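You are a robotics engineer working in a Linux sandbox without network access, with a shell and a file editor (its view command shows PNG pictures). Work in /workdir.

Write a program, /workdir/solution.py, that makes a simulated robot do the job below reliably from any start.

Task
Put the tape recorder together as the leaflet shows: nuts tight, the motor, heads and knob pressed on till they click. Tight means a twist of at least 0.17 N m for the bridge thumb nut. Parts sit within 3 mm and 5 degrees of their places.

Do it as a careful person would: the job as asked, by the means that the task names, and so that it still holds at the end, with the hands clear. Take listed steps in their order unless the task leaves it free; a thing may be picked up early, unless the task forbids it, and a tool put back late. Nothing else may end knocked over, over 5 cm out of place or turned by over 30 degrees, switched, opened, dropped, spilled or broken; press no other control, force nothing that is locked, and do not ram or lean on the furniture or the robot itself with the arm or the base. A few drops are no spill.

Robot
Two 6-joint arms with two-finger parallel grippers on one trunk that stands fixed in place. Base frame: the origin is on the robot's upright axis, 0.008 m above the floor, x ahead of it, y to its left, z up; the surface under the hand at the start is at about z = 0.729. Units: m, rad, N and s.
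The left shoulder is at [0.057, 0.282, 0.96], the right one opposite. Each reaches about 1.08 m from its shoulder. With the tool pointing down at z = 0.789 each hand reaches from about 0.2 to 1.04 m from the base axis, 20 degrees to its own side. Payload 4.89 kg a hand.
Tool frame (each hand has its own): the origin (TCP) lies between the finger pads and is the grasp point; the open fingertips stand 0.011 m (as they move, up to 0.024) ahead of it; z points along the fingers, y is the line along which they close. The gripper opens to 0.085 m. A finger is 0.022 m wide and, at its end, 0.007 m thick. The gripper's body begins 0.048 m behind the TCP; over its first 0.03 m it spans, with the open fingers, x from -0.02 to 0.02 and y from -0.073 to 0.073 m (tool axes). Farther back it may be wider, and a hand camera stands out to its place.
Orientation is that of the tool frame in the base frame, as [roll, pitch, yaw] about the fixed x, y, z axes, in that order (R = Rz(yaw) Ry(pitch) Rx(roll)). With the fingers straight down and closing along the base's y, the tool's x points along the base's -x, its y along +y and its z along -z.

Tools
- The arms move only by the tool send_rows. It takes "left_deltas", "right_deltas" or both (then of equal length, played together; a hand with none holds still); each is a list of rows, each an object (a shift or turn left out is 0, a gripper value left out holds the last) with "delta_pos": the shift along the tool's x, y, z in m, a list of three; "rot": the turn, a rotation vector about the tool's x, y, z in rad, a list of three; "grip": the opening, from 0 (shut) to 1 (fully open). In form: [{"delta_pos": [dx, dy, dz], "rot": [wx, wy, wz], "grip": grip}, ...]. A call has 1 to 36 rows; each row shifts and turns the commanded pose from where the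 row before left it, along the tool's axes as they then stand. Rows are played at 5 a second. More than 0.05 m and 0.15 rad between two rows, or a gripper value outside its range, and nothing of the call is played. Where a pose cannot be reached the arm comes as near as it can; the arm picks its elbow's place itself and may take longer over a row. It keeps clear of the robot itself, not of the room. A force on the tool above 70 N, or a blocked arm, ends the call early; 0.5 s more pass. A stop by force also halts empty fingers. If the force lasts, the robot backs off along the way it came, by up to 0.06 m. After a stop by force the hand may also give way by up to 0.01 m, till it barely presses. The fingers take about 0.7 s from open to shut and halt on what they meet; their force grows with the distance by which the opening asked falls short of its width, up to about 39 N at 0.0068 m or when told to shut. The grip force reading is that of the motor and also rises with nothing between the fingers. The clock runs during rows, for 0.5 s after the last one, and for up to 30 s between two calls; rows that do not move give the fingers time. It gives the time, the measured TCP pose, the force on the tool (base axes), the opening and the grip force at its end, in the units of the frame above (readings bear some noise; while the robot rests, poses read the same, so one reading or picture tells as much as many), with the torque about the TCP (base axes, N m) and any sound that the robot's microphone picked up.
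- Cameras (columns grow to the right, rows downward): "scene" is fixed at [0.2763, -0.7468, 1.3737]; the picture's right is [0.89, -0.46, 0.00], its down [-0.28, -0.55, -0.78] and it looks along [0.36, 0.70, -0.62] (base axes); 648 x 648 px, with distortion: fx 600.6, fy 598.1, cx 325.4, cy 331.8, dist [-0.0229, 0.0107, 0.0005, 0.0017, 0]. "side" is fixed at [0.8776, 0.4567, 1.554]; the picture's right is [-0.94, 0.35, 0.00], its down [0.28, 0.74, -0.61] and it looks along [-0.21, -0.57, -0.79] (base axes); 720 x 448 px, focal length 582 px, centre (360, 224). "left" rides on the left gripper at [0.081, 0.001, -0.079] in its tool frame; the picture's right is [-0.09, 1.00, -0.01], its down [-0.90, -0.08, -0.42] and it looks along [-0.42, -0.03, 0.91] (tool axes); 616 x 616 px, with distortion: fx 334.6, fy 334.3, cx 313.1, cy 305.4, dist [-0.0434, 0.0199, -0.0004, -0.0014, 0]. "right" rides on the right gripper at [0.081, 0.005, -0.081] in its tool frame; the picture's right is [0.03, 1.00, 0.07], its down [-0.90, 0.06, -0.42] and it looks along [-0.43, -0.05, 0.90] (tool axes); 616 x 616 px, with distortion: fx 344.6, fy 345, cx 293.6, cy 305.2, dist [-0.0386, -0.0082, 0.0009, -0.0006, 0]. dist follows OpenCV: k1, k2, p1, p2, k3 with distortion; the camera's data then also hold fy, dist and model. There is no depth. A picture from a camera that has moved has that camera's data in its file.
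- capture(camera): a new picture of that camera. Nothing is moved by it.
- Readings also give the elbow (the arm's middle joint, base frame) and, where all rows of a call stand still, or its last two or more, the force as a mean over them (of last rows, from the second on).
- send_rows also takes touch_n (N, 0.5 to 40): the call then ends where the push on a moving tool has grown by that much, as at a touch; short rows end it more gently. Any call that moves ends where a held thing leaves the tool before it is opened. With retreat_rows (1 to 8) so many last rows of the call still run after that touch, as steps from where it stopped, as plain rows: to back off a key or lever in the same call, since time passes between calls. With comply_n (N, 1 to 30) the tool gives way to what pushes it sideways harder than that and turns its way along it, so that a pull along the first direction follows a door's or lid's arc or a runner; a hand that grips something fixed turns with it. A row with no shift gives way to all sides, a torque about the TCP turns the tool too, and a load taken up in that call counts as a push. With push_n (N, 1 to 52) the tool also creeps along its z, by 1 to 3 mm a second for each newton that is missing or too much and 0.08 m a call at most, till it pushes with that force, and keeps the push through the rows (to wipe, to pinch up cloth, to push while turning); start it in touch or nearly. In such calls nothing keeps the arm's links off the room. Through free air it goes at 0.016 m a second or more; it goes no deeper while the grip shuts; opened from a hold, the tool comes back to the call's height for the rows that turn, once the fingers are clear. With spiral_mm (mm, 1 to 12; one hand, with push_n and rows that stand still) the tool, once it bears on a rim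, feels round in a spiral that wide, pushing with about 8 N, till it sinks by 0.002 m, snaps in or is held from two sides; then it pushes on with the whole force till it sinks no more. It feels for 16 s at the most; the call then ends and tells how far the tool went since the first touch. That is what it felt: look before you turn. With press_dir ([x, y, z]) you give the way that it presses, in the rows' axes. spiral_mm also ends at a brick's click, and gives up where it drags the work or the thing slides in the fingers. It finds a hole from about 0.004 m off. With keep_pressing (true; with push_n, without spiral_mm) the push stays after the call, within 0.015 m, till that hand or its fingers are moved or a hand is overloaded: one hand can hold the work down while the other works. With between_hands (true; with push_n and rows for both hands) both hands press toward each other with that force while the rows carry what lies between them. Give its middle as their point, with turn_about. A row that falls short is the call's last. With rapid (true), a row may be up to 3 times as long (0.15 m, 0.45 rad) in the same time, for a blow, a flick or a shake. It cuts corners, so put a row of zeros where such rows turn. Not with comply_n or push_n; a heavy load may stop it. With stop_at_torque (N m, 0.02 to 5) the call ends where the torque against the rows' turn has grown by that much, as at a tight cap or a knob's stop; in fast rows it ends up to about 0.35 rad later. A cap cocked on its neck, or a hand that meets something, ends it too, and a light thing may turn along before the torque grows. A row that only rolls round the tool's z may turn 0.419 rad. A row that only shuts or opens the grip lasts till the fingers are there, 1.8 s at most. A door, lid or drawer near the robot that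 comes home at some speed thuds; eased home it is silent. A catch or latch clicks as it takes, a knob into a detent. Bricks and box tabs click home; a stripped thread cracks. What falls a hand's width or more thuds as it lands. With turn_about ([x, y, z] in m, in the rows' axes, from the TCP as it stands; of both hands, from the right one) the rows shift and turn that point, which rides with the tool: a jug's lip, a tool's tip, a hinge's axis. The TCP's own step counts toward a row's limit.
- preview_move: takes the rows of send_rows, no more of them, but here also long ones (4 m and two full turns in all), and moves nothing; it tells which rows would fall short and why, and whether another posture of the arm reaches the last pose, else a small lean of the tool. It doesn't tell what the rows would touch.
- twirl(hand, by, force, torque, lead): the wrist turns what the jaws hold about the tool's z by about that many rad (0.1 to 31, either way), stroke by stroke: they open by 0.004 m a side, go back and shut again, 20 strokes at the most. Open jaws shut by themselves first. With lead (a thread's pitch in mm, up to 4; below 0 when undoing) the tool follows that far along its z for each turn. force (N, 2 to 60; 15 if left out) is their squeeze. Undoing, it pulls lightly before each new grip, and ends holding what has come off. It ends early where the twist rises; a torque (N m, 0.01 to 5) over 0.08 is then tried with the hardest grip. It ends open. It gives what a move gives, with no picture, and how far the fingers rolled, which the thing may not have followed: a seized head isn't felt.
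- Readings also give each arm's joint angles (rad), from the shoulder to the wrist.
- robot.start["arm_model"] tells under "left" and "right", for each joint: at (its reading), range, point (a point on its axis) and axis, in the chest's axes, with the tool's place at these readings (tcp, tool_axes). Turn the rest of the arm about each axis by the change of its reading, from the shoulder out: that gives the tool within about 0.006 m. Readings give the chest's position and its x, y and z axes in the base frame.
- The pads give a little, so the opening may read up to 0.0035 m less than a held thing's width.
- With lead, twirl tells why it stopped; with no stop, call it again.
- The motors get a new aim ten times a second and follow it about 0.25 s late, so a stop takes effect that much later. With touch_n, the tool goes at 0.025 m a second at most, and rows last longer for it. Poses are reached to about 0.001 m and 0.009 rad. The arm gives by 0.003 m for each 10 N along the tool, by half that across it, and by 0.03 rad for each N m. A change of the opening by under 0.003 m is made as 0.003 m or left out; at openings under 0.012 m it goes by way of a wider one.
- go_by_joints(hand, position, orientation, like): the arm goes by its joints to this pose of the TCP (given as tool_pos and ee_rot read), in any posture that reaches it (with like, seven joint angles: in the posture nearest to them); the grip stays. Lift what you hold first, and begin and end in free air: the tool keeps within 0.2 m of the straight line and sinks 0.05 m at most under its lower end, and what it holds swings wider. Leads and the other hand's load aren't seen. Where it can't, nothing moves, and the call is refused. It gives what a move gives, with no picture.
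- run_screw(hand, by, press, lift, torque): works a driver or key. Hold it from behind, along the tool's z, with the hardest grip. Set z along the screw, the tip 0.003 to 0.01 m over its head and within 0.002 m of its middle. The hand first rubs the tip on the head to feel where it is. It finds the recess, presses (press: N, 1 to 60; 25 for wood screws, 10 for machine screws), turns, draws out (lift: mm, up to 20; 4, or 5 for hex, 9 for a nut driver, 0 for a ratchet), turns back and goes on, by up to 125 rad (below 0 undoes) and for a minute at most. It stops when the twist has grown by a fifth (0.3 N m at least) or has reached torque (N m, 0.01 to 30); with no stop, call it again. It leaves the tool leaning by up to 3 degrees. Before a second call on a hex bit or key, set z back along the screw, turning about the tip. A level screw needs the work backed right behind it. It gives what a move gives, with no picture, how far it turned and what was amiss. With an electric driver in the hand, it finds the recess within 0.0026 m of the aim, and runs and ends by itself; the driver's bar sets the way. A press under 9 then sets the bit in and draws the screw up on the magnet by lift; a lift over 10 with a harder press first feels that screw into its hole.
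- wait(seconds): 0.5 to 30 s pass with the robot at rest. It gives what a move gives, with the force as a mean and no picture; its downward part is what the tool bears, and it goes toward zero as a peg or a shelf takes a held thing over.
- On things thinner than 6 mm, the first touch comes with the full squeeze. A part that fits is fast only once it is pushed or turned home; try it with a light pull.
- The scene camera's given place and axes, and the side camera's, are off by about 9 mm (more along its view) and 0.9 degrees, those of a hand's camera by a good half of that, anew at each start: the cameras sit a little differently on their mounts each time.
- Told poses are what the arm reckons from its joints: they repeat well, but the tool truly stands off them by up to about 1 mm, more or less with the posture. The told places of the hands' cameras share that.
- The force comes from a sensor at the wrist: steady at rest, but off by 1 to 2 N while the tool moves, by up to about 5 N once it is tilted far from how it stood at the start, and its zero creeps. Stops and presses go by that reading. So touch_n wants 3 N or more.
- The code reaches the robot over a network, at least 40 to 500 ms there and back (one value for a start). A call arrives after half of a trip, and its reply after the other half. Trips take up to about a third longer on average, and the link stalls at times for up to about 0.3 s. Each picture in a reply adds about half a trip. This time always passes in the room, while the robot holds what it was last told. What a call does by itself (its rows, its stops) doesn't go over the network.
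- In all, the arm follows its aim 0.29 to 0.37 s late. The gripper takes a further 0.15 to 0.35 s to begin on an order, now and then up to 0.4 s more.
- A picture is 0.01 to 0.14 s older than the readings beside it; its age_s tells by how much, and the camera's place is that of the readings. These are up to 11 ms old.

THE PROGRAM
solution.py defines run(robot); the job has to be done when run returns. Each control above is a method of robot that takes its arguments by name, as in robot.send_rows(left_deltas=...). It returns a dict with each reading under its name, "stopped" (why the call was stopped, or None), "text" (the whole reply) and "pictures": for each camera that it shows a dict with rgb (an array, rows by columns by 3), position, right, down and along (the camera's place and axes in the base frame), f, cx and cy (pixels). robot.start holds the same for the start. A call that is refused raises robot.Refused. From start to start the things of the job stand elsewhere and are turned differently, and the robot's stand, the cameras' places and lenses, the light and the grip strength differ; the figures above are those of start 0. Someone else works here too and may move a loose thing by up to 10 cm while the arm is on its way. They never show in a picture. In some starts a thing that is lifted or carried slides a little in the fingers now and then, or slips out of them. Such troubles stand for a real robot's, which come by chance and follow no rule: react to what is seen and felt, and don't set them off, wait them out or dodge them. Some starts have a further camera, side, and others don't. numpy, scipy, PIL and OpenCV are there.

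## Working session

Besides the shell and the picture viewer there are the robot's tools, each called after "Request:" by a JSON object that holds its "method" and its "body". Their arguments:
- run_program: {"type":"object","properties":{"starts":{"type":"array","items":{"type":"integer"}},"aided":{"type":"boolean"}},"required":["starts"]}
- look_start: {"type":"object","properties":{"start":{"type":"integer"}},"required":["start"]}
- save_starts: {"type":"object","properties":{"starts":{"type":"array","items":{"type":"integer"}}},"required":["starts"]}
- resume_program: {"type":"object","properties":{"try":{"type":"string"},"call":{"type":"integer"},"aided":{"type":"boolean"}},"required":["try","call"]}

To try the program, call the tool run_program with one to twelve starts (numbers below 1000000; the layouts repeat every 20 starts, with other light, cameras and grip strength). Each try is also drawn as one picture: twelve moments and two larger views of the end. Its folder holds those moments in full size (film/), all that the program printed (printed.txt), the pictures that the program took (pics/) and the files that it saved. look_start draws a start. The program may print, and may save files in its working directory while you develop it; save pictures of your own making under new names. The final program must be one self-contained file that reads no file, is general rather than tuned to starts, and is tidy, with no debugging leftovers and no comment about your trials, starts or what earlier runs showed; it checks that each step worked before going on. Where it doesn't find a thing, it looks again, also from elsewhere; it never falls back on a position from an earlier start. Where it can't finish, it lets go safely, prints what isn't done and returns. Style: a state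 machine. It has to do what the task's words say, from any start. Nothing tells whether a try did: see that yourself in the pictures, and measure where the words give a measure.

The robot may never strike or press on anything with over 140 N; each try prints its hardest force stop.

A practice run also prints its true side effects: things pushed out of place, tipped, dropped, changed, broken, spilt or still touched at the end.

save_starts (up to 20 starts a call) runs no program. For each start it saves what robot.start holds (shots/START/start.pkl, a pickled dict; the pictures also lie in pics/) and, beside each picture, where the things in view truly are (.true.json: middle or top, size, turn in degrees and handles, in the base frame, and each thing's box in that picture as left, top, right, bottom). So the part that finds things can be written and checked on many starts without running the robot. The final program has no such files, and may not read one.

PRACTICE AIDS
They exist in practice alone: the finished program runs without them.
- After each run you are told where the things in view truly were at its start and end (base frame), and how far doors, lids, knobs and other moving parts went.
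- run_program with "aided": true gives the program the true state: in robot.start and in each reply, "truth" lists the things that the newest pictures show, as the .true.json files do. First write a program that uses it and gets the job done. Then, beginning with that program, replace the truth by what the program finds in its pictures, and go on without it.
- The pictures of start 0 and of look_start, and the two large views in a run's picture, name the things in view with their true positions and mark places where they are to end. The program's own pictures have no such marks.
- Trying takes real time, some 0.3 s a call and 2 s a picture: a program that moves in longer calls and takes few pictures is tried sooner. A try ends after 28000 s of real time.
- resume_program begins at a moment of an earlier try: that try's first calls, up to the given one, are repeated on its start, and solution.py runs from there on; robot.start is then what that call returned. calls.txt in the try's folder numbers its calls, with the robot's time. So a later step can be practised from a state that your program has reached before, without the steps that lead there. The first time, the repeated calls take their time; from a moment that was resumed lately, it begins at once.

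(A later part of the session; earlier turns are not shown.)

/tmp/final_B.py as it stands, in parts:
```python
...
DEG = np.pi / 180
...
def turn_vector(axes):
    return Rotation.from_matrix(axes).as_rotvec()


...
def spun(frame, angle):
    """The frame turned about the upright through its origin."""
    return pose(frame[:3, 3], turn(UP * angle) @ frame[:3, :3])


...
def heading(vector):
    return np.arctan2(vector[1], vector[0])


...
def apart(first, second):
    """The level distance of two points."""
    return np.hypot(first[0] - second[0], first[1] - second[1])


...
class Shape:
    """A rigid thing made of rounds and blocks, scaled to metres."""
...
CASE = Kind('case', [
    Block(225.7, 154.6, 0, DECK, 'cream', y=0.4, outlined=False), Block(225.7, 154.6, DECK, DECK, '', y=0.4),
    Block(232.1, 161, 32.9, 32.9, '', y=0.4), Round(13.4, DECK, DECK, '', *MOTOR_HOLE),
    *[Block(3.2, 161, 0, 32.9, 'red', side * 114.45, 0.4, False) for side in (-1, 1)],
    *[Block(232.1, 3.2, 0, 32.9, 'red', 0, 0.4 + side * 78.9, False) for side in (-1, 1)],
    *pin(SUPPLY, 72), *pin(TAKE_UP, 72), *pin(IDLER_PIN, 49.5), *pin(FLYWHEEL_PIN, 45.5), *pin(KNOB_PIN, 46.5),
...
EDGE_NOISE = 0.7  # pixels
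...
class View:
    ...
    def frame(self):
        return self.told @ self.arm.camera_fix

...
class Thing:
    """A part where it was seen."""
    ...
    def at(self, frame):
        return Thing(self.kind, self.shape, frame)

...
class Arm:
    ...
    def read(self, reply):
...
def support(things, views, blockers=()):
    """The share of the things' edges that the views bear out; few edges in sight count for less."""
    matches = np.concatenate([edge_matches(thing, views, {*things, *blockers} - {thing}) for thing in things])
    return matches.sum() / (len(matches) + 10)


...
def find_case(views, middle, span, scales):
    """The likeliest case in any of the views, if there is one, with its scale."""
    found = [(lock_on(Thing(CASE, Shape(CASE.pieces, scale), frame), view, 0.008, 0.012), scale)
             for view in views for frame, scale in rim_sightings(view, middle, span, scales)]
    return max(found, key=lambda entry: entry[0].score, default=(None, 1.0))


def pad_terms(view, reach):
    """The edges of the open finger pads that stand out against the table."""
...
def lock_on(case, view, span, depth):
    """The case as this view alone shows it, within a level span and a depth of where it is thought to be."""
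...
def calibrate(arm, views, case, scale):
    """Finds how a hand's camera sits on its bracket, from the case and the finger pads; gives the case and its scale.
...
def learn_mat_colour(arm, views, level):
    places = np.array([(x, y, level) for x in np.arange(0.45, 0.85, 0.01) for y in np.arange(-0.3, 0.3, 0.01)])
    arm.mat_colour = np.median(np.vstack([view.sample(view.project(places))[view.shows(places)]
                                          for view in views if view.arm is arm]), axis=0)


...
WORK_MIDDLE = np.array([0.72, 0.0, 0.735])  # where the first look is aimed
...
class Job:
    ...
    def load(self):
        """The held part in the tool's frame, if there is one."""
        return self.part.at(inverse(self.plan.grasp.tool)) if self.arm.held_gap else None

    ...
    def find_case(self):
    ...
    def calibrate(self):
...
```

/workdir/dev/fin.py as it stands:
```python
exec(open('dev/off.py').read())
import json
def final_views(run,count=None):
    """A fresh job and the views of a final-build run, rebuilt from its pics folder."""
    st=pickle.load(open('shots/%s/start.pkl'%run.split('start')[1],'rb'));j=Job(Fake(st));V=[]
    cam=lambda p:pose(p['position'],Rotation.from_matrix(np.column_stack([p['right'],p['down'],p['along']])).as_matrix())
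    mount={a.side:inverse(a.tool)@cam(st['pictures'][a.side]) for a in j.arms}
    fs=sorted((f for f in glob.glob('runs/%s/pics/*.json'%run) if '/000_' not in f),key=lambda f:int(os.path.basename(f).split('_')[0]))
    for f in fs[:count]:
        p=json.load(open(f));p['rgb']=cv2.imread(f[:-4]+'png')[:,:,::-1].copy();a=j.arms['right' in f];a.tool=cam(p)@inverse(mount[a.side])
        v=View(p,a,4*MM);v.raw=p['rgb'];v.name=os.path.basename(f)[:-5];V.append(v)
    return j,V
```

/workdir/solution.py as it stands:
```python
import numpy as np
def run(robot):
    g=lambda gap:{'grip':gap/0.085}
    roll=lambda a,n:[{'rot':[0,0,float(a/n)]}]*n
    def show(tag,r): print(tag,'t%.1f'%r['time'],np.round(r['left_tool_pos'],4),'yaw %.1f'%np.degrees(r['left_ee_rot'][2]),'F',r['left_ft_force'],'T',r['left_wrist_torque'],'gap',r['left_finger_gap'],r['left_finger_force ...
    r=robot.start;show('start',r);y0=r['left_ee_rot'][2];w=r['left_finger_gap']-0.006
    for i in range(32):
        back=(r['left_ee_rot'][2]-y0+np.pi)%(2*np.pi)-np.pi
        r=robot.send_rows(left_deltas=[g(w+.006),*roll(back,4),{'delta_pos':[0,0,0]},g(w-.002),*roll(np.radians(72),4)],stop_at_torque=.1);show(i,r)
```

```bash
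cd /workdir && head -12 runs/038_start3008/printed.txt; awk 'NR>794 && NR<1050{printf "%s:%.1f%s ", $1,$2-p,substr($4,1,1)}{p=$2}' runs/037_start3008/calls.txt; cat dev/logs.py | head -30; cat dev/off.py
```

```text
start t1425.1 [0.7516 0.0027 0.8361] yaw 173.1 F [-0.4, 0.2, 0.0] T [-0.08, -0.08, 0.0] gap 0.0212 20.1  
0 t1428.5 [0.7515 0.0027 0.836 ] yaw 101.2 F [-1.0, -0.1, 0.7] T [0.01, -0.13, 0.01] gap 0.0212 28.6  
1 t1432.6 [0.7515 0.0027 0.8359] yaw 101.1 F [-0.1, 0.0, 0.4] T [0.01, -0.09, -0.02] gap 0.0212 37.1  
2 t1437.2 [0.7514 0.0026 0.8362] yaw 101.2 F [-0.6, 0.1, -0.1] T [-0.04, -0.1, -0.02] gap 0.0212 37.7  
3 t1441.7 [0.7515 0.0026 0.8359] yaw 101.3 F [-0.5, 0.3, 0.5] T [-0.06, -0.1, 0.01] gap 0.0212 37.6  
4 t1445.7 [0.7515 0.0026 0.8361] yaw 100.7 F [-0.8, 0.5, 0.1] T [-0.09, -0.1, -0.01] gap 0.0209 28.6  
5 t1449.8 [0.7514 0.0029 0.8362] yaw 101.3 F [-0.7, 0.5, 0.3] T [-0.08, -0.11, -0.01] gap 0.0209 36.6  
6 t1453.8 [0.7514 0.0028 0.836 ] yaw 100.9 F [-0.8, 0.2, 0.4] T [-0.12, -0.19, -0.02] gap 0.0209 38.0  
7 t1457.8 [0.7514 0.0028 0.8362] yaw 101.0 F [-0.6, 0.2, 0.4] T [-0.03, -0.08, 0.02] gap 0.0209 30.6  
8 t1461.9 [0.7515 0.0027 0.8363] yaw 101.1 F [-0.6, 0.3, 0.3] T [-0.05, -0.11, -0.01] gap 0.0212 36.3  
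9 t1465.9 [0.7515 0.0026 0.8357] yaw 101.1 F [-0.6, 0.6, 0.6] T [-0.13, -0.07, -0.01] gap 0.0209 36.2  
10 t1470.0 [0.7515 0.0028 0.8358] yaw 101.2 F [-0.6, -0.3, 0.4] T [0.02, -0.1, -0.02] gap 0.0209 27.5  
795:2.3s 796:2.5s 797:3.8s 798:4.5s 799:2.1s 800:1.3s 801:2.1s 802:8.3s 803:4.7s 804:5.6s 805:5.2s 806:4.8s 807:1.7s 808:1.2s 809:1.8s 810:1.7s 811:3.8s 812:4.4s 813:4.5s 814:4.5s 815:4.3s 816:4.3s 817:4.2s 818:4.4s 819:4.3s 820:4.4s 821:4.3s 822:4.3s 823:4.2s 824:4.2s 825:4.6s 826:4.5s 827:4.4s 828:4.4s 829:4.5s 830:4.3s 831:4.5s 832:4.4s 833:4.2s 834:4.3s 835:4.4s 836:4.4s 837:4.6s 838:4.4s 839:4.4s 840:4.4s 841:4.4s 842:4.4s 843:4.6s 844:4.2s 845:4.4s 846:4.3s 847:4.2s 848:4.5s 849:4.2s 850:1.7s 851:1.5s 852:2.3s 853:1.4w 854:0.5c 855:1.5s 856:4.1s 857:1.5w 858:0.5c 859:3.6s 860:1.6s 861:2.5s 862:4.5s 863:5.5s 864:4.8s 865:4.2s 866:1.7s 867:1.5s 868:1.7s 869:1.9s 870:4.4s 871:4.3s 872:4.2s 873:4.4s 874:4.5s 875:4.4s 876:4.5s 877:4.4s 878:4.4s 879:4.5s 880:4.3s 881:4.5s 882:4.4s 883:4.3s 884:4.2s 885:4.4s 886:4.5s 887:4.3s 888:4.1s 889:4.5s 890:4.1s 891:4.5s 892:4.2s 893:4.4s 894:4.0s 895:4.4s 896:4.7s 897:4.2s 898:4.3s 899:4.8s 900:4.3s 901:4.4s 902:4.5s 903:4.6s 904:4.6s 905:4.2s 906:4.9s 907:4.4s 908:4.5s 909:4.2s 910:4.5s 911:1.7s 912:1.6s 913:2.2s 914:1.4w 915:0.5c 916:1.5s 917:4.0s 918:1.6w 919:0.5c 920:3.6s 921:2.3s 922:2.4s 923:3.7s 924:4.4s 925:2.2s 926:1.5s 927:1.8s 928:8.4s 929:4.3s 930:4.2s 931:4.9s 932:4.4s 933:4.8s 934:4.6s 935:4.3s 936:5.0s 937:4.6s 938:4.2s 939:4.4s 940:4.7s 941:4.4s 942:5.2s 943:4.4s 944:4.5s 945:4.2s 946:4.5s 947:5.4s 948:4.5s 949:4.4s 950:4.3s 951:4.2s 952:4.4s 953:4.3s 954:8.9s 955:4.5s 956:4.6s 957:4.8s 958:4.1s 959:4.5s 960:4.3s 961:4.7s 962:5.2s 963:4.2s 964:4.4s 965:4.2s 966:5.1s 967:4.3s 968:4.5s 969:4.0s 970:4.3s 971:4.7s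 972:1.7s 973:1.8s 974:2.3s 975:1.5w 976:0.4c 977:1.6s 978:4.3s 979:1.4w 980:0.4c 981:3.5s 982:2.3s 983:2.5s 984:3.9s 985:5.1s 986:5.0s 987:1.7s 988:1.5s 989:1.7s 990:8.2s 991:5.7s 992:5.6s 993:5.1s 994:5.2s 995:5.0s 996:4.2s 997:4.8s 998:5.1s 999:5.2s 1000:4.1s 1001:4.8s 1002:5.0s 1003:5.0s 1004:4.4s 1005:5.3s 1006:5.4s 1007:4.8s 1008:4.3s 1009:4.2s 1010:4.4s 1011:5.1s 1012:4.6s 1013:4.9s 1014:5.1s 1015:5.0s 1016:5.0s 1017:5.3s 1018:4.6s 1019:5.0s 1020:4.8s 1021:5.0s 1022:4.8s 1023:4.5s 1024:4.8s 1025:4.4s 1026:4.7s 1027:4.9s 1028:4.6s 1029:4.7s 1030:4.2s 1031:4.5s 1032:4.8s 1033:1.4s 1034:1.7s 1035:2.3s 1036:1.5w 1037:0.5c 1038:1.6s 1039:4.0s 1040:1.5w 1041:0.5c 1042:3.3s 1043:2.3s 1044:2.4s 1045:3.9s 1046:5.1s 1047:5.2s 1048:5.1s 1049:4.9s import pickle,cv2,numpy as np,glob
def load(run):
    if not run.startswith('runs'): run=glob.glob('runs/%s*'%run)[0] if '_' not in run else 'runs/'+run
    out=[];f=open(run+'/log.pkl','rb')
    while True:
        try: out.append(pickle.load(f))
        except (EOFError,pickle.UnpicklingError): return out
def pic(rec):
    side=rec[1]['camera'];p=dict(rec[2]['pictures'][side]);p['rgb']=cv2.imdecode(p['rgb'],1);return p
def sheet(ims,cols,name='v/a.png'):
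    ims=list(ims)
    while len(ims)%cols: ims.append(ims[0]*0)
    cv2.imwrite(name,np.vstack([np.hstack(ims[k:k+cols]) for k in range(0,len(ims),cols)]))
import os;os.environ['OMP_NUM_THREADS']='1';os.environ['OPENBLAS_NUM_THREADS']='1'
import glob,sys,time
exec(open('dev/logs.py').read())
for _f in sorted(glob.glob('parts/*.py')): exec(compile(open(_f).read(),_f,'exec'))
np.set_printoptions(precision=2,suppress=True,linewidth=200)
SURVEYS=sorted(glob.glob('runs/00[67]_start*'),key=lambda r:int(r.split('start')[1]))
NAMES={'case':CASE,'head bridge':BRIDGE,'flywheel':FLYWHEEL,'motor':MOTOR,'platter':PLATTER,'nut':NUT,'guide':GUIDE,'knob':KNOB,'idler':IDLER,'pinch':ROLLER,'erase':ERASE_HEAD,'play':PLAY_HEAD,'full':FULL_REEL,'empty':EMPTY_REEL}
class Fake:
    def __init__(s,start): s.start=start
def replay(run):
    L=load(run);rb=Fake(L[0][2]);arms={s:Arm(rb,s) for s in('left','right')};views=[];truth=[]
    for i,r in enumerate(L):
        if 'refused' in r[2]: continue
        for t in r[2].get('truth') or []:
            if not any(u['name']==t['name'] and apart(u['centre'],t['centre'])<.01 for u in truth): truth.append(t)
        if r[0]=='capture':
            p=pic(r);v=View(p,arms[r[1]['camera']],4*MM);v.raw=p['rgb'];v.call=i;v.truth=r[2].get('truth');views.append(v)
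        elif 'left_tool_pos' in r[2]:
            for a in arms.values(): a.read(r[2])
    return arms,views,truth
def kind_of(t): return next((k for n,k in NAMES.items() if n in t['name']),None)
def true_scale(truth): return [t for t in truth if 'case' in t['name']][0]['size'][0]/.232
def true_frame(t,s):
    k=kind_of(t);R=turn(UP*t['yaw']*DEG)
    if k is MOTOR: R=turn(UP*(t['yaw']-90)*DEG)@turn(X*t['tilt']*DEG)
    elif k in(ERASE_HEAD,PLAY_HEAD): R=R@turn(X*t['tilt']*DEG)
    return pose(np.array(t['centre'])-R@Shape(k.pieces,s).middle,R)
def draw(thing,v,size=400,pad=12,blockers=(),text='',margin=4*MM):
    v.finger_margin=margin;p,sl,off,w=edge_terms(thing,v,2,blockers);uv=v.project(p);al=v.project(thing.outline(v.eye)[0])
    c=(al.min(0)+al.max(0))/2;r=(al.max(0)-al.min(0)).max()/2+pad;s=size/2/r
    M=np.array([[-s,0,size/2+s*c[0]],[0,-s,size/2+s*c[1]]])
    im=cv2.warpAffine(v.raw[:,:,::-1].copy(),M,(size,size),flags=cv2.INTER_CUBIC);im=(255*(im/255.)**.75).astype(np.uint8)
    for q,x in zip(uv@M[:,:2].T+M[:,2],w*EDGE_NOISE**2): cv2.circle(im,tuple(np.round(q*16).astype(int)),18,(0,255,0) if x>.3 else (255,0,255),-1,cv2.LINE_AA,4)
    cv2.putText(im,text,(3,14),0,.5,(0,0,0),3);cv2.putText(im,text,(3,14),0,.5,(0,255,255),1)
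    return im
def setup(run):
    arms,views,truth=replay(run);F,sc,cal=pickle.load(open('dev/calib.pkl','rb'))[run]
    for k,a in arms.items(): a.camera_fix=cal[k][0];learn_mat_colour(a,views,F[2,3])
    return arms,views,truth,Thing(CASE,Shape(CASE.pieces,sc),F),sc
def measure_dims(kind,G,pieces,frame,sc,views,blockers=(),free=(2,2,2,3,3,3),sig=1.,reaches=(3,3,2,2,2,2),margin=4*MM):
    keys=list(G);vals=np.zeros(6+len(keys));first=frame
    for reach in reaches:
        P={k:G[k]+d for k,d in zip(keys,vals[6:])};sh=Shape(pieces(P),sc);shs=[Shape(pieces(dict(P,**{k:P[k]+1e-4})),sc) for k in keys];terms=[]
        for v in views:
            eye=apply(inverse(frame),v.eye);p,w=sh.edges(eye);W=apply(frame,p);ok=~sh.hides(p,eye)&v.shows(W,margin)&in_sight(W,v.eye,blockers)
            sl,off,wt=v.measure(W[ok],w[ok]@frame[:3,:3].T,reach)
            J=[((apply(frame,s2.edges(eye)[0])-W)[ok]*sl).sum(1)/1e-4 if len(s2.edges(eye)[0])==len(p) else 0*off for s2 in shs]
            terms.append((np.column_stack([motion_columns(W[ok],sl,first),*J]),off,wt))
        vals=solve(terms,vals,np.r_[np.array(free)*np.repeat((MM,DEG),3),[sig]*len(keys)]);frame=first@motion(vals)
    return P,Thing(kind,sh,frame)
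KINDS={k.name:k for k in NAMES.values()}
def bench_of(n):
    b=Bench();b.level,b.scale,b.bare,b.mat,(b.boards,b.fringes),T=pickle.load(open('dev/bench%s.pkl'%n,'rb'))
    T=[Thing(KINDS[k],b.shape(KINDS[k]),f) for k,f in T];b.assembly=T[:1];b.loose=T[1:];return b
def srun(n): return next(r for r in SURVEYS if r.endswith('start%s'%n))
exec(open('dev/tail.py').read().split('NOTES=[]')[0])
def snaps(run):
    f=open('runs/%s/snaps.pkl'%run,'rb');out=[]
    try:
        while True: out.append(pickle.load(f))
    except (EOFError,pickle.UnpicklingError): return out
class Run:
    def __init__(s,run): s.name=run;s.L=load(run);s.S=snaps(run);s.T=open('runs/%s/trace.txt'%run).read().split('\n')
    def job(s,call=None,index=None):
        """The job as it stood at a call, and the views taken in the state that began there."""
        i=index if index is not None else max(k for k,(n,x) in enumerate(s.S) if n==call);call=s.S[i][0];end=s.S[i+1][0] if i+1<len(s.S) else len(s.L)-1
        j=Job(Fake(s.L[0][2]));restore(j,s.S[i][1]);return j,s.views(j,call,end)
    def views(s,j,a,b):
        V=[];held=[x.held_gap for x in j.arms]
        for x in j.arms: x.held_gap=None
        for i in range(max(a-1,0),b+1):
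            r=s.L[i]
            if r[0]=='capture' and i>a: p=pic(r);v=View(p,j.arms[r[1]['camera']=='right'],4*MM);v.raw=p['rgb'];v.call=i;v.truth=r[2].get('truth');V.append(v)
            elif r[0]!='capture' and 'left_tool_pos' in r[2]:
                for x in j.arms: x.read(r[2])
        for x,h in zip(j.arms,held): x.held_gap=h
        return V
```

```bash
cd /workdir && cat parts/25_kinds.py && grep -n "def tip_reach" -A8 parts/*.py && grep -n "def seat" -B8 -A10 parts/50_bench.py; cat > /tmp/t.py <<'E'
exec(open('dev/off.py').read())
for run in sorted(glob.glob('runs/035_start*'))[:5]+glob.glob('runs/036_start328')+glob.glob('runs/019_start108'):
    L=load(run);last=None;prev=False
    for i,r in enumerate(L):
        is_=r[1].get('stop_at_torque')==.1
        if is_ and not prev:
            side='left' if 'left_deltas' in r[1] else 'right';p=np.array(r[2][side+'_tool_pos'])
            ts=[t for q in L[i:i+80] for t in q[2].get('truth') or [] if 'nut' in t['name'] and apart(t['centre'],p)<.01]
            print(run[5:],i,side,p*1000,'gap',r[2][side+'_finger_gap'],'above nut middle', ts and (p[2]-ts[0]['centre'][2])*1000, 'before', L[i-1][2][side+'_tool_pos'][2]*1000)
        prev=is_
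E
python /tmp/t.py
```

```text
# --------------------------------------------------------------------------------------------------- the kit's parts
# Sizes are in mm for a kit of scale one. The case's x points to the right and its y to the back.

ROUND = 36
SHADE = 'shade'  # the paint of a mark or socket, which is only darker than the face around it
DECK, WASHER, PILLAR, PLATE = 32.0, 33.0, 52.6, 4.0
SUPPLY, TAKE_UP, MOTOR_HOLE = (-50.1, 42.4), (50.1, 42.4), (-28.0, -4.0)
IDLER_PIN, FLYWHEEL_PIN, KNOB_PIN = (-6.4, -11.55), (34.0, -26.0), (98.1, 6.1)
STUDS = ((-72.0, -40.0), (72.0, -40.0))
BRIDGE_MIDDLE = (0.0, -38.0)
BRIDGE_HOLES, GUIDE_PINS = ((-72.0, -2.0), (72.0, -2.0)), ((-52.0, 13.0), (56.0, 13.0))
CAPSTAN_HOLE, ROLLER_PIN, ERASE_PEG, PLAY_PEG = (34.0, 12.0), (34.0, -1.0), (-28.0, 8.0), (0.0, 8.0)


@dataclass(eq=False)
class Kind:
    """A sort of part."""
    name: str
    pieces: list  # the first is the one to grip
    key_paint: str
    rests: tuple = (0,)  # the tilts about its x at which it may lie, the usual one first
    twins: tuple = ((0, 0, 0),)  # the turns of its first piece after which only small features tell it from itself
    spins: int = ROUND  # in how many turns about its axis it is the same
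    tips: float = 2.0  # how high above its foot the fingertips grip it when it stands
    ledge: float = 0.0  # the height of a shoulder that the fingers can't pass

    @property
    def is_round(self):
        return self.spins == ROUND


def pin(place, top):
    return [Round(6.2, WASHER, WASHER, '', *place), Round(2.95, WASHER, top - 2.3, '', *place),
            Round(2.0, top - 2.3, top, '', *place, outlined=False)]


def stud(place):
    return [Round(5.8, DECK, PILLAR, '', *place), Round(3.0, PILLAR, 67.5, '', *place),
            Round(2.0, 67.5, 69.5, '', *place, outlined=False)]


def head(name, paint):
    marks = [Block(3, 0, 5, 13, SHADE, y=side * 6.5) for side in (-1, 1)]
    pieces = [Block(17, 13, 0, 17, paint), Block(12, 8, 0, 0, SHADE), *marks]
    return Kind(name, pieces, paint, (90, 0), tuple((0, roll, 0) for roll in range(0, 360, 90)), spins=2, tips=5)


def bore(radius, height, paint=''):
    return [Round(radius, level, level, paint) for level in (0, height)]


def wheel(name, radius, height, core, paint, hole):
    faces = [*bore(core, height, paint), *bore(hole, height)]
    return Kind(name, [Round(radius, 0, height, 'black'), *faces], 'black', (0, 90), tips=5.5)


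def reel(name, paint, core):
    pieces = [Round(29, 0, 1.5, ''), Round(29, 10.5, 12, paint), core, Round(3.6, 12, 12, '')]
    return Kind(name, pieces, paint, (0, 90), tips=-0.3)


CASE = Kind('case', [
    Block(225.7, 154.6, 0, DECK, 'cream', y=0.4, outlined=False), Block(225.7, 154.6, DECK, DECK, '', y=0.4),
    Block(232.1, 161, 32.9, 32.9, '', y=0.4), Round(13.4, DECK, DECK, '', *MOTOR_HOLE),
    *[Block(3.2, 161, 0, 32.9, 'red', side * 114.45, 0.4, False) for side in (-1, 1)],
    *[Block(232.1, 3.2, 0, 32.9, 'red', 0, 0.4 + side * 78.9, False) for side in (-1, 1)],
    *pin(SUPPLY, 72), *pin(TAKE_UP, 72), *pin(IDLER_PIN, 49.5), *pin(FLYWHEEL_PIN, 45.5), *pin(KNOB_PIN, 46.5),
    *stud(STUDS[0]), *stud(STUDS[1])], 'red', spins=1)
BRIDGE = Kind('bridge', [
    Block(168, 42, 0, PLATE, 'dark'), Round(3.95, PLATE, PLATE, '', *CAPSTAN_HOLE),
    *[Round(3.6, PLATE, PLATE, '', *place) for place in BRIDGE_HOLES],
    *[Round(2.75, PLATE, 18, '', *place) for place in (*GUIDE_PINS, ROLLER_PIN)],
    *[Round(2.0, 18, 20, '', *place, outlined=False) for place in (*GUIDE_PINS, ROLLER_PIN)],
    *[Block(9, 5, PLATE, 11.5, '', *place) for place in (ERASE_PEG, PLAY_PEG)]],
    'dark', twins=((0, 0, 0), (0, 0, 180)), spins=1, tips=-1.2)
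FLYWHEEL = Kind('flywheel', [Round(26.7, 0, 14, 'brass'), Round(3, 14, 40, ''), Round(2, 40, 42, '', outlined=False)],
                'brass', (0, 131, 180), ((0, 0, 0), (180, 0, 0)))
MOTOR = Kind('motor', [Round(6.8, 24, 38, 'brass'), Round(15.7, 22, 24, 'steel'), Round(13, 0, 22, 'steel')],
             'brass', (82, 0, 180), tips=25, ledge=25)
PLATTER = Kind('platter', [Round(19.7, 0, 12, 'blue'), Round(8.6, 12, 18, 'blue'), *bore(3.1, 18)],
               'blue', (0, 90, 180))
NUT = Kind('thumb nut', [Round(10.5, 5, 15, 'steel'), Round(7, 0, 5, 'steel'), *bore(3.3, 15)],
           'steel', (0, 90, 180), tips=6.5)
GUIDE = Kind('tape guide', [Round(6.5, 0, 1.9, 'green'), Round(5.5, 1.9, 12.1, 'green', outlined=False),
                            Round(6.5, 12.1, 14, 'green'), *bore(3.65, 14)], 'green', (0, 90), tips=7)
KNOB = Kind('knob', [Round(10, 0, 16, 'orange'), Round(8.5, 16, 17, 'orange', outlined=False), Round(4, 0, 0, '')],
            'orange', (0, 90), ((0, 0, 0), (180, 0, 0)), tips=4)
IDLER, ROLLER = wheel('idler', 15, 12, 10.8, 'yellow', 3.9), wheel('pinch roller', 9.25, 12.7, 5.7, 'brass', 3.65)
ERASE_HEAD, PLAY_HEAD = head('erase head', 'red'), head('play head', 'steel')
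FULL_REEL = reel('full reel', 'tan', Round(27, 1.5, 10.5, '', outlined=False))
EMPTY_REEL = reel('empty reel', 'white', Round(11, 1.5, 10.5, '', outlined=False))


class Fastening(Enum):
    NONE = auto()
    CLICK = auto()
    THREAD = auto()


@dataclass(eq=False)
class Step:
    """A part's seat on the case or on the bridge, and how high above it the part's foot meets the pin or hole."""
    kind: Kind
    holder: Kind
    place: tuple
    level: float
    entry: float
    fastening: Fastening = Fastening.NONE
    slide: float = 0.0  # how far it slides down its pin by itself, as the fingers have no room lower down


LEAFLET = [
    Step(MOTOR, CASE, MOTOR_HOLE, 10, 22, Fastening.CLICK), Step(FLYWHEEL, CASE, FLYWHEEL_PIN, WASHER, 13),
    Step(IDLER, CASE, IDLER_PIN, WASHER + 1, 16),
    Step(PLATTER, CASE, SUPPLY, WASHER, 39), Step(PLATTER, CASE, TAKE_UP, WASHER, 39),
    Step(BRIDGE, CASE, BRIDGE_MIDDLE, PILLAR, 23),
    *[Step(NUT, CASE, place, PILLAR + PLATE, 13, Fastening.THREAD) for place in STUDS],
    Step(PLAY_HEAD, BRIDGE, PLAY_PEG, PLATE, 8, Fastening.CLICK),
    Step(ERASE_HEAD, BRIDGE, ERASE_PEG, PLATE, 8, Fastening.CLICK),
    *[Step(GUIDE, BRIDGE, place, PLATE, 16, slide=8.5) for place in GUIDE_PINS],
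    Step(ROLLER, BRIDGE, ROLLER_PIN, PLATE, 19, slide=9),
    Step(EMPTY_REEL, CASE, TAKE_UP, 51, 21), Step(FULL_REEL, CASE, SUPPLY, 51, 21),
    Step(KNOB, CASE, KNOB_PIN, WASHER, 14, Fastening.CLICK)]
parts/20_shape.py:120:def tip_reach(gap):
parts/20_shape.py-121-    """How far the fingertips stand ahead of the TCP at an opening; they swing on links of 57 mm."""
parts/20_shape.py-122-    return np.sqrt(0.057 ** 2 - ((gap - 0.0127) / 2) ** 2) - 0.0326
parts/20_shape.py-123-
parts/20_shape.py-124-
parts/20_shape.py-125-def finger_pieces(gap):
parts/20_shape.py-126-    half, tip = gap / 2 / MM, tip_reach(gap) / MM
parts/20_shape.py-127-    pieces = []
parts/20_shape.py-128-    for side in (-1, 1):
47-        return Shape(kind.pieces, self.scale)
48-
49-    def loose_of(self, kind):
50-        return [thing for thing in self.loose if thing.kind is kind]
51-
52-    def holder(self, step):
53-        return next(thing for thing in self.assembly if thing.kind is step.holder)
54-
55:    def seat(self, step):
56-        return self.holder(step).frame @ pose(np.array([*step.place, step.level]) * self.scale * MM)
57-
58-    def track_case(self, views, blockers=()):
59-        """Follows the case, which may have shifted, with all that is on it; tells whether the views show it."""
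60-        case = self.case
61-
62-        def fitted(guess):
63-            seen = fit(case.at(guess), views, (3, 3, 0.3, 0.1, 0.1, 2), [*self.assembly[1:], *blockers])
64-            things = [thing.at(seen.frame @ inverse(case.frame) @ thing.frame) for thing in self.assembly]
65-            return support(things, views, blockers), things
035_start1013 502 left [799.9 -22.  823.8] gap 0.0211 above nut middle 17.799999999999926 before 823.5
035_start1013 597 left [659.3 -38.4 825. ] gap 0.0215 above nut middle 18.999999999999908 before 825.0999999999999
035_start2001 374 left [580.5 232.1 829. ] gap 0.0213 above nut middle 17.999999999999904 before 829.4
035_start2001 463 left [612.2  96.  830.3] gap 0.0207 above nut middle 19.299999999999983 before 830.3000000000001
035_start2015 361 left [667.1 124.9 822.6] gap 0.0223 above nut middle 16.599999999999948 before 822.3000000000001
035_start2015 460 left [674.1 -23.  822.4] gap 0.022 above nut middle 16.39999999999997 before 822.3000000000001
035_start2031 373 left [661.8   1.2 827.3] gap 0.0219 above nut middle 18.299999999999983 before 827.5
035_start2031 462 right [ 600.  -129.8  827.9] gap 0.0216 above nut middle 18.899999999999917 before 828.0999999999999
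035_start2039 359 left [589.9 208.5 828.5] gap 0.0221 above nut middle 18.49999999999996 before 828.8
035_start2039 450 right [601.1  59.4 827.3] gap 0.0223 above nut middle 17.299999999999983 before 827.7
036_start328 425 left [751.5   2.7 829.8] gap 0.0208 above nut middle 17.799999999999926 before 829.9
036_start328 514 left [614.5  19.5 830.1] gap 0.0208 above nut middle 18.099999999999895 before 830.0999999999999
019_start108 426 left [752.7   2.9 830.1] gap 0.0208 above nut middle 18.099999999999895 before 830.0999999999999
019_start108 515 left [614.9  20.  829.8] gap 0.0208 above nut middle 17.799999999999926 before 830.0999999999999
```

Request:
{"method": "save_starts", "body": {"starts": [3008]}}

```text
shots/3008: start.pkl, pics/000_scene.true.json, pics/000_right.true.json, pics/000_left.true.json, pics/000_side.true.json
```

```bash
cd /workdir && cp /tmp/final_B.py solution.py; cat parts/45_finding.py; sed -n 55,80p parts/50_bench.py
```

```text
# ---------------------------------------------------------------------------------------------------- finding things

def nearest_views(views, points, count, blockers=()):
    """The views that show most of the points, from nearest and not from low down."""
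    middle, worth = points.mean(axis=0), {}
    for view in views:
        if len(views) == 1 or angle_between(view.eye - middle, UP) < 66 * DEG:
            share = (view.shows(points) & in_sight(points + UP * 0.003, view.eye, blockers)).mean()
            if share > 0.3:
                worth[view] = share ** 2 / np.linalg.norm(view.eye - middle)
    return sorted(worth, key=worth.get, reverse=True)[:count]


def grade(thing, views, blockers=()):
    """Scores the thing where it is, by the better of the nearest views that show it."""
    scores = []
    for view in nearest_views(views, thing.corners[::3], 4, blockers):
        cell = np.clip(np.linalg.norm(view.eye - thing.middle) / 330, 0.6 * MM, 1.2 * MM)
        patch = Overhead(view, thing.middle, 1.2 * MM, thing.shape.extent + 0.015, cell)
        scores.append(patch.likeness(thing, blockers).max())
    thing.score = float(sum(sorted(scores)[-3:]) / np.clip(len(scores), 2 if len(views) > 3 else 1, 3))
    return thing


def edge_matches(thing, views, blockers):
    """From zero to one, how well the views bear out each point of the thing's edges that they should show."""
    return np.concatenate([[], *[edge_terms(thing, view, 3, blockers)[3] for view in views]]) * EDGE_NOISE ** 2


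def shading(thing, view):
    """How much darker than their surroundings a view shows the marks and sockets that the thing turns to it."""
    shape, total = thing.shape, 0.0
    for piece, middle, half in zip(shape.pieces, shape.middles, shape.halves):
        if piece.paint == SHADE:
            ring = np.unique([way for way in AROUND * (half > 0) if way.any()], axis=0)
            points = apply(thing.frame, middle + ring * np.array([0.65 * half, half + 1.2 * MM])[:, None])
            facing = abs(unit(view.eye - thing.middle) @ thing.frame[:3, half.argmin()])
            if facing > 0.2 and not thing.hides(points[0], view.eye).any():
                inner, outer = np.log(view.sample(view.project(points)).max(axis=2) + 10)
                total += facing * (np.median(outer) - inner.mean() - 0.02)
    return total


def evidence(thing, views, blockers=()):
    """Counts for the thing each of its edges and marks that the views show, and against it each that they lack."""
    return (edge_matches(thing, views, blockers) - 0.25).sum() + 100 * sum(shading(thing, view) for view in views)


def support(things, views, blockers=()):
    """The share of the things' edges that the views bear out; few edges in sight count for less."""
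    matches = np.concatenate([edge_matches(thing, views, {*things, *blockers} - {thing}) for thing in things])
    return matches.sum() / (len(matches) + 10)


def rim_sightings(view, middle, span, scales):
    """Where the case's red rim may lie in a view: poses with their scales, either way round."""
    patch = Overhead(view, middle + UP * WASHER * MM, span, 0.165, 1.3 * MM, 3)
    red = cv2.dilate(patch.paint('red'), np.ones((7, 7), np.uint8))
    steps = np.linspace(-0.9, 0.9, 10)
    square = np.array([(a, b, 0) for step in steps for side in (-1, 1) for a, b in ((step, side), (side, step))])
    found = []
    for scale, yaw in itertools.product(scales, np.arange(0, 180, 3) * DEG):
        frame = pose(patch.middle, turn(UP * yaw))
        rim, inside = (patch.slide([red] * len(square), apply(frame, square * size * scale * MM))
                       for size in ((114.5, 79, 0), (102, 66, 0)))
        score, shift = patch.peak(cv2.GaussianBlur(rim - inside, (0, 0), 0.7))
        found.append((score, shift, yaw, scale))
    score, shift, yaw, scale = max(found, key=lambda entry: entry[0])
    return [(pose(middle + shift, turn(UP * (yaw + flip))), scale) for flip in (0, np.pi) if score > 0.25]


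def find_case(views, middle, span, scales):
    """The likeliest case in any of the views, if there is one, with its scale."""
    found = [(lock_on(Thing(CASE, Shape(CASE.pieces, scale), frame), view, 0.008, 0.012), scale)
             for view in views for frame, scale in rim_sightings(view, middle, span, scales)]
    return max(found, key=lambda entry: entry[0].score, default=(None, 1.0))


def pad_terms(view, reach):
    """The edges of the open finger pads that stand out against the table."""
    tip = tip_reach(view.gap) - 0.4 * MM
    edges = [((-10.6 * MM, 0, tip + z * MM), UP) for z in np.linspace(-33, -6, 10)]
    edges += [((x * MM, 0, tip), X) for x in np.linspace(-6, 6, 8)]
    points = np.array([point + Y * side * view.gap / 2 for side in (-1, 1) for point, _ in edges])
    ways = np.array([way for _, way in edges] * 2)
    points = apply(view.tool, points)
    return (points, *view.measure(points, ways @ view.tool[:3, :3].T, reach))


def lock_on(case, view, span, depth):
    """The case as this view alone shows it, within a level span and a depth of where it is thought to be."""
    patch = Overhead(view, case.frame[:3, 3] + UP * WASHER * MM, span, 0.17, 1.3 * MM)
    lifts = np.outer(np.arange(-depth, depth + 1e-6, 0.003), unit(view.eye - case.middle))
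    _, shift, lift = max([(*patch.peak(patch.likeness(case.at(shifted(case.frame, lift)))), lift) for lift in lifts],
                         key=lambda entry: entry[0])
    seen = fit(case.at(shifted(case.frame, shift + lift)), [view], (4, 4, 4, 1, 1, 2), reaches=(3, 3, 2, 2, 2))
    return replace(seen, score=support([seen], [view]))


def calibrate(arm, views, case, scale):
    """Finds how a hand's camera sits on its bracket, from the case and the finger pads; gives the case and its scale.

    The unknowns are the case's pose and scale, the camera's seat, and a small error of the arm in each view.
    """
    spreads = [0.03] * 3 + [0.002, 0.002, 0.1, 0.05] + [0.005] * 3 + [0.01] * 3 + ([3e-4] * 3 + [7e-4] * 3) * len(views)
    values, first_frame, first_told = np.zeros(len(spreads)), case.frame, [view.told for view in views]
    for pad_reach in (0, 0, 10, 7, 5, 3, 2, 2):
        terms = []
        for index, view in enumerate(views):
            seen = case if pad_reach else lock_on(case, view, 0.025, 0.006 if values.any() else 0.03)
            points, slopes, offsets, weights = edge_terms(seen, view, 2)
            thought = apply(case.frame @ inverse(seen.frame), points)
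            columns = np.zeros((len(points), len(values)))
            columns[:, :6] = motion_columns(thought, slopes, case.frame)
            columns[:, 6] = (slopes * (thought - case.frame[:3, 3])).sum(axis=1)
            columns[:, 7:13] = columns[:, 13 + 6 * index:19 + 6 * index] = -motion_columns(thought, slopes, view.frame)
            terms.append((columns, offsets + (slopes * (points - thought)).sum(axis=1), weights))
            if pad_reach:
                points, slopes, offsets, weights = pad_terms(view, pad_reach)
                columns = np.zeros((len(points), len(values)))
                columns[:, 7:13] = -motion_columns(points, slopes, view.frame)
                terms.append((columns, offsets, weights / len(views)))
        values = solve(terms, values, spreads)
        case = Thing(CASE, Shape(CASE.pieces, scale * (1 + values[6])), first_frame @ motion(values))
        arm.camera_fix = motion(values[7:])
        for index, view in enumerate(views):
            told = first_told[index] @ motion(values[13 + 6 * index:])
            view.tool, view.told = told @ inverse(view.told) @ view.tool, told
    return case, scale * (1 + values[6])


def learn_mat_colour(arm, views, level):
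    places = np.array([(x, y, level) for x in np.arange(0.45, 0.85, 0.01) for y in np.arange(-0.3, 0.3, 0.01)])
    arm.mat_colour = np.median(np.vstack([view.sample(view.project(places))[view.shows(places)]
                                          for view in views if view.arm is arm]), axis=0)


def resting_pose(shape, axes, place):
    """The pose of a shape so turned that lies with its middle over a place."""
    middle = axes @ shape.middle
    return pose(place - np.array([middle[0], middle[1], (shape.edge_points @ axes[2]).min()]), axes)


def sightings(patch, kind, shape, rests, level):
    """The likeliest few poses of a kind in a patch, on a top at that level."""
    if not patch.has(kind.key_paint):
        return []
    found = []
    for rest in rests:
        yaws = full_circle(91 if kind is BRIDGE else 1 if kind.is_round and rest % 180 == 0 else 24)
        frames = [resting_pose(shape, turn(UP * yaw) @ turn(X * rest * DEG), (*patch.middle[:2], level))
                  for yaw in yaws]
        stack = np.array([patch.likeness(Thing(kind, shape, frame)) for frame in frames])
        scores = stack.max(axis=0)
        for _ in range(2):
            score, shift = patch.peak(scores)
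            row, column = np.unravel_index(scores.argmax(), scores.shape)
            if score > 0.08:
                found.append(Thing(kind, shape, shifted(frames[stack[:, row, column].argmax()], shift), score))
            cv2.circle(scores, (int(column), int(row)), int(0.015 / patch.cell), 0, -1)
    return found


def thin_out(things, count):
    """The best of the things, each well away from the better ones or lying another way."""
    kept = []
    for thing in sorted(things, key=lambda thing: -thing.score):
        if all(apart(thing.middle, other.middle) > 0.01 or angle_between(thing.frame[:3, 2], other.frame[:3, 2]) > 0.5
               for other in kept):
            kept.append(thing)
            if len(kept) == count:
                break
    return kept


class Space:
    """Places where a part's middle may be, with patches of some views in which it is looked for at all of them."""

    def __init__(self, places, views, shape, cell, stride=1):
        self.places, self.middle = places, (places.min(axis=0) + places.max(axis=0)) / 2
        span = np.ptp(places[:, :2], axis=0).max() / 2 + np.ptp(places[:, 2]) * 0.7
        self.patches = [Overhead(view, self.middle, span, 1.5 * shape.extent + 0.01, cell, stride) for view in views]
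        self.cells = [np.rint((patch.cells(places) + patch.span) / stride).clip(0, 2 * patch.span // stride).astype(int)
                      for patch in self.patches]

    def best(self, thing, blockers=()):
        """The thing, turned as it is, at the place where the views together show it best."""
        thing = thing.at(shifted(thing.frame, self.middle - thing.middle))
        scores = np.mean([patch.likeness(thing, blockers)[tuple(cells.T)]
                          for patch, cells in zip(self.patches, self.cells)], axis=0)
        shift = self.places[scores.argmax()] - self.middle
        return replace(thing, frame=shifted(thing.frame, shift), score=scores.max())


def lattice(middle, halves, step):
    """Points, a step apart, that fill a box."""
    ranges = [np.arange(-round(half / step), round(half / step) + 1) * step for half in halves]
    return middle + np.stack(np.meshgrid(*ranges), axis=-1).reshape(-1, 3)


def any_turns(kind):
    """Turns that cover the ways in which a part can lie or lean."""
    if kind is BRIDGE:
        tilts = (0 * X, 25 * X, -25 * X, 20 * Y, -20 * Y)
        return [turn(UP * yaw) @ turn(tilt * DEG) for yaw in full_circle(91) for tilt in tilts]
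    return [turn(UP * yaw) @ turn(X * tilt) @ turn(UP * roll)
            for tilt in np.arange(0, max(kind.rests) + 1, 22.5) * DEG
            for yaw in full_circle(max(1, round(20 * np.sin(tilt))))
            for roll in full_circle(1 if kind.is_round else 6) / 2]


def propped(thing, views, blockers):
    """The thing lifted and tilted as the views together show it best, for it may lie on something or lean on it."""
    stride = 1 + (thing.shape.extent > 0.03)
    space = Space(lattice(thing.middle, [0.007 * stride] * 3, stride * MM), views, thing.shape, MM, stride)
    reach = np.abs(thing.shape.edge_points - thing.shape.middle).max(axis=0)
    steps = np.diag(np.minimum(0.003 / np.sqrt(reach @ reach - reach ** 2), 8 * DEG))[:2 if thing.kind.is_round else 3]
    best, last = space.best(thing, blockers), None
    while best is not last:
        last = best
        tilted = [last.turned(step * times, last.shape.middle) for step in steps for times in (1, -1, 2, -2)]
        best = max(last, *[space.best(each, blockers) for each in tilted], key=lambda each: each.score)
    return best


def refine(thing, views, blockers, tilting):
    """Fits and grades a sighting, and settles which way round it lies. It may tilt by about that many degrees."""
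    near = nearest_views(views, thing.corners[::3], 5, blockers)
    twins = [thing.turned(np.array(angles) * DEG, thing.shape.middles[0]) for angles in thing.kind.twins]
    if thing.kind is BRIDGE and near:
        twins = [fit(propped(twin, near[:3], blockers), near, (5, 5, 5, 10, 10, 5), blockers, (7, 6, 5, 4, 3, 2, 2))
                 for twin in twins]
    else:
        twins = [fit(twin, near, (3, 3, 1, tilting, tilting, 8), blockers) for twin in twins]
    return grade(max(twins, key=lambda twin: evidence(twin, near, blockers)), views, blockers)


def overlap(first, second):
    small, large = sorted((first, second), key=lambda each: each.shape.extent)
    depths = large.shape.distances(apply(inverse(large.frame) @ small.frame, small.shape.spots)).min(axis=1)
    return (depths < -0.8 * MM).mean() > 0.2 or np.linalg.norm(first.middle - second.middle) < 0.009


def locate(thing, views, blockers):
    """The thing as close views show it near its supposed place, whichever way it lies; fitted parts don't count."""
    likely = [thing]
    if views:
        stride = 1 + (thing.kind is BRIDGE)
        places = lattice(thing.middle, stride * np.array([0.012, 0.012, 0.006]), stride * MM)
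        space = Space(places, views, thing.shape, 0.4 * (1 + stride) * MM, stride)
        likely += thin_out([space.best(thing.at(pose(axes=axes)), blockers) for axes in any_turns(thing.kind)], 3)
        likely += [propped(each, views, blockers) for each in likely if thing.kind is not BRIDGE]
    likely = [refine(each, views, blockers, 4) for each in likely]
    for each, other in itertools.product(likely, blockers):
        if other.kind not in (CASE, BRIDGE) and overlap(each, other):
            each.score = 0.0
    least = 0.75 * max(each.score for each in likely)
    return max((each for each in likely if each.score >= least), key=lambda each: evidence(each, views, blockers))


def in_fingers(part, view):
    """How well the view shows a held part, and the part as it sits between the fingers, where it may have slid."""
    axes, view.loads, view.finger_margin = view.tool[:3, :3], [], 0.7 * MM

    def fitted(slide, freedom, doubt):
        seen = fit(part.at(shifted(part.frame, axes @ slide * MM)), [view], (*freedom, 0.2, 0.3, 0.3), axes=axes)
        return support([seen], [view]) - doubt, seen

    return max(fitted(0 * UP, (0.6, 0.2, 0.2), 0),
               *[fitted(UP * slide, (0.3, 0.2, 3), 0.04) for slide in range(-10, 11, 2)],
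               *[fitted(X * slide, (3, 0.2, 0.3), 0.12) for slide in range(-8, 9, 2)], key=lambda entry: entry[0])


def standing_points(views, level):
    """Points high above the table, such as the leaflet's print, from features that two views share."""
    finder, matcher = cv2.SIFT_create(700), cv2.BFMatcher()
    features = []
    for view in views:
        keys, codes = finder.detectAndCompute(view.image.mean(axis=2).astype(np.uint8), None)
        if len(keys) > 1:
            features.append((view, view.rays(np.array([key.pt for key in keys])), codes))
    points = [np.empty((0, 3))]
    for (first, rays, codes), (second, other_rays, other_codes) in itertools.combinations(features, 2):
        base = second.eye - first.eye
        if first.arm is not second.arm or not 0.06 < np.linalg.norm(base) < 0.3:
            continue
        pairs = np.array([(best.queryIdx, best.trainIdx) for best, rival in matcher.knnMatch(codes, other_codes, 2)
                          if best.distance < 0.75 * rival.distance], int).reshape(-1, 2)
        ours, theirs = rays[pairs[:, 0]], other_rays[pairs[:, 1]]
        normals = np.cross(ours, theirs)
        sines = np.maximum(np.linalg.norm(normals, axis=1), 1e-6)
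        ranges = (np.cross(base, theirs) * normals).sum(axis=1) / sines ** 2
        meet = (np.abs(normals @ base) / sines < 2 * MM) & (sines > 0.12) & (ranges > 0.13) & (ranges < 0.8)
        points.append(first.eye + ours[meet] * ranges[meet, None])
    points = np.vstack(points)
    points = np.unique(np.round(points[(points[:, 2] > level + 0.045) & (points[:, 2] < level + 0.35)] / 0.008), axis=0)
    return 0.008 * points[cKDTree(points).query_ball_point(points, 4, return_length=True) >= 4]


def leans_back(normals):
    """Whether planes slant away from the robot, as something set up to be read does."""
    return (np.abs(np.abs(normals[..., 2]) - 0.5) < 0.2) & (normals[..., 0] * normals[..., 2] < -0.2)


def leaning_boards(points, level):
    """For each leaning board, such as the leaflet: points that fill it from its foot up, and ones it may reach."""
    chance, step = np.random.default_rng(0), 0.012
    while len(points) >= 18:
        trios = points[chance.integers(len(points), size=(600, 3))]
        normals = unit(np.cross(trios[:, 1] - trios[:, 0], trios[:, 2] - trios[:, 0]))
        on_planes = np.abs(((points - trios[:, :1]) * normals[:, None]).sum(axis=2)) < 0.007
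        on_planes &= leans_back(normals)[:, None]
        face = points[on_planes[on_planes.sum(axis=1).argmax()]]
        if len(face) < 18:
            break
        middle = face.mean(axis=0)
        normal = np.linalg.svd(face - middle)[2][2]
        along = unit(np.cross(UP, normal))
        slope = np.cross(normal, along)
        lanes = np.unique(np.rint((face - middle) @ along / step)[:, None] + np.arange(-4, 5))
        sure = np.isin(lanes - 3, lanes) & np.isin(lanes + 3, lanes)
        feet = middle - slope * (middle[2] - level) / slope[2] + np.outer(lanes * step, along)
        rows = np.array([feet + slope * (1, 1, part) * rise
                         for rise in np.arange(0, 0.33, step) for part in (1, 0.6, 0.3)])
        if leans_back(normal):
            yield rows[:, sure].reshape(-1, 3), rows[:, ~sure].reshape(-1, 3)
        points = points[np.abs((points - middle) @ normal) > 0.02]
    def seat(self, step):
        return self.holder(step).frame @ pose(np.array([*step.place, step.level]) * self.scale * MM)

    def track_case(self, views, blockers=()):
        """Follows the case, which may have shifted, with all that is on it; tells whether the views show it."""
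        case = self.case

        def fitted(guess):
            seen = fit(case.at(guess), views, (3, 3, 0.3, 0.1, 0.1, 2), [*self.assembly[1:], *blockers])
            things = [thing.at(seen.frame @ inverse(case.frame) @ thing.frame) for thing in self.assembly]
            return support(things, views, blockers), things

        def follow(frame):
            frame = pose((*frame[:2, 3], self.level), turn(UP * heading(frame[:3, 0])))
            guesses = [frame @ pose((x, y, 0)) for x, y in itertools.product((0, -0.0025, 0.0025), repeat=2)]
            share, things = max(map(fitted, guesses), key=lambda entry: entry[0])
            for thing, seen in zip(self.assembly, things if share > 0.3 else ()):
                thing.frame = seen.frame
            return share > 0.3

        if follow(case.frame):
            return True
        moved = find_case(views, case.frame[:3, 3], 0.13, [self.scale])[0]
        return bool(moved) and follow(spun(moved.frame, np.pi * (moved.frame[:3, 0] @ case.frame[:3, 0] < 0)))

    def cell(self, place):
```

```bash
cd /workdir && cmp solution.py /tmp/final_B.py; cat > /tmp/t.py <<'E'
exec(open('dev/fin.py').read())
j,V=final_views('037_start3008',16)
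print([v.name for v in V])
T=json.load(open('shots/3008/pics/000_scene.true.json'));T=T if isinstance(T,list) else list(T.values())[0]
t=[x for x in T if 'case' in x['name']][0];print(t);ts=t['size'][0]/.232
c=t.get('centre') or t.get('middle');print('true scale',ts,'level',c[2]-t['size'][2]/2)
for a in j.arms: learn_mat_colour(a,V[:2],j.bench.level)
case,scale=find_case(V[:2],WORK_MIDDLE,.33,np.arange(.89,1.12,.037));print('found',case.frame[:3,3]*1000,heading(case.frame[:3,0])/DEG,scale,case.score)
for arm in j.arms[::-1]:
    views=[v for v in V if v.arm is arm]
    c=[lock_on(case.at(spun(case.frame,a)),v,.025,.03) for a in(0,np.pi) for v in views[1:4]]
    for x in c: print('  lock',x.frame[:3,3]*1000,'%.2f'%x.score)
    case=max(c,key=lambda e:e.score)
    case,s=calibrate(arm,views[:5],Thing(CASE,Shape(CASE.pieces,scale),case.frame),scale)
    learn_mat_colour(arm,views,case.frame[2,3])
    print(arm.side,case.frame[:3,3]*1000,'%.4f'%s,'fix',arm.camera_fix[:3,3]*1000,turn_vector(arm.camera_fix[:3,:3])/DEG,'support',[round(support([case],[v]),2) for v in views],arm.mat_colour)
    print('  pads',[round((pad_terms(v,2)[3]*EDGE_NOISE**2).mean(),2) for v in views])
E
python /tmp/t.py
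```

```text
['007_left', '015_right', '020_right', '025_right', '030_right', '035_right', '040_right', '045_right', '050_right', '058_left', '063_left', '068_left', '073_left', '078_left', '083_left', '087_left']Traceback (most recent call last):
  File "/tmp/t.py", line 5, in <module>
    t=[x for x in T if 'case' in x['name']][0];print(t);ts=t['size'][0]/.232
                  ^
TypeError: 'float' object is not iterable
```

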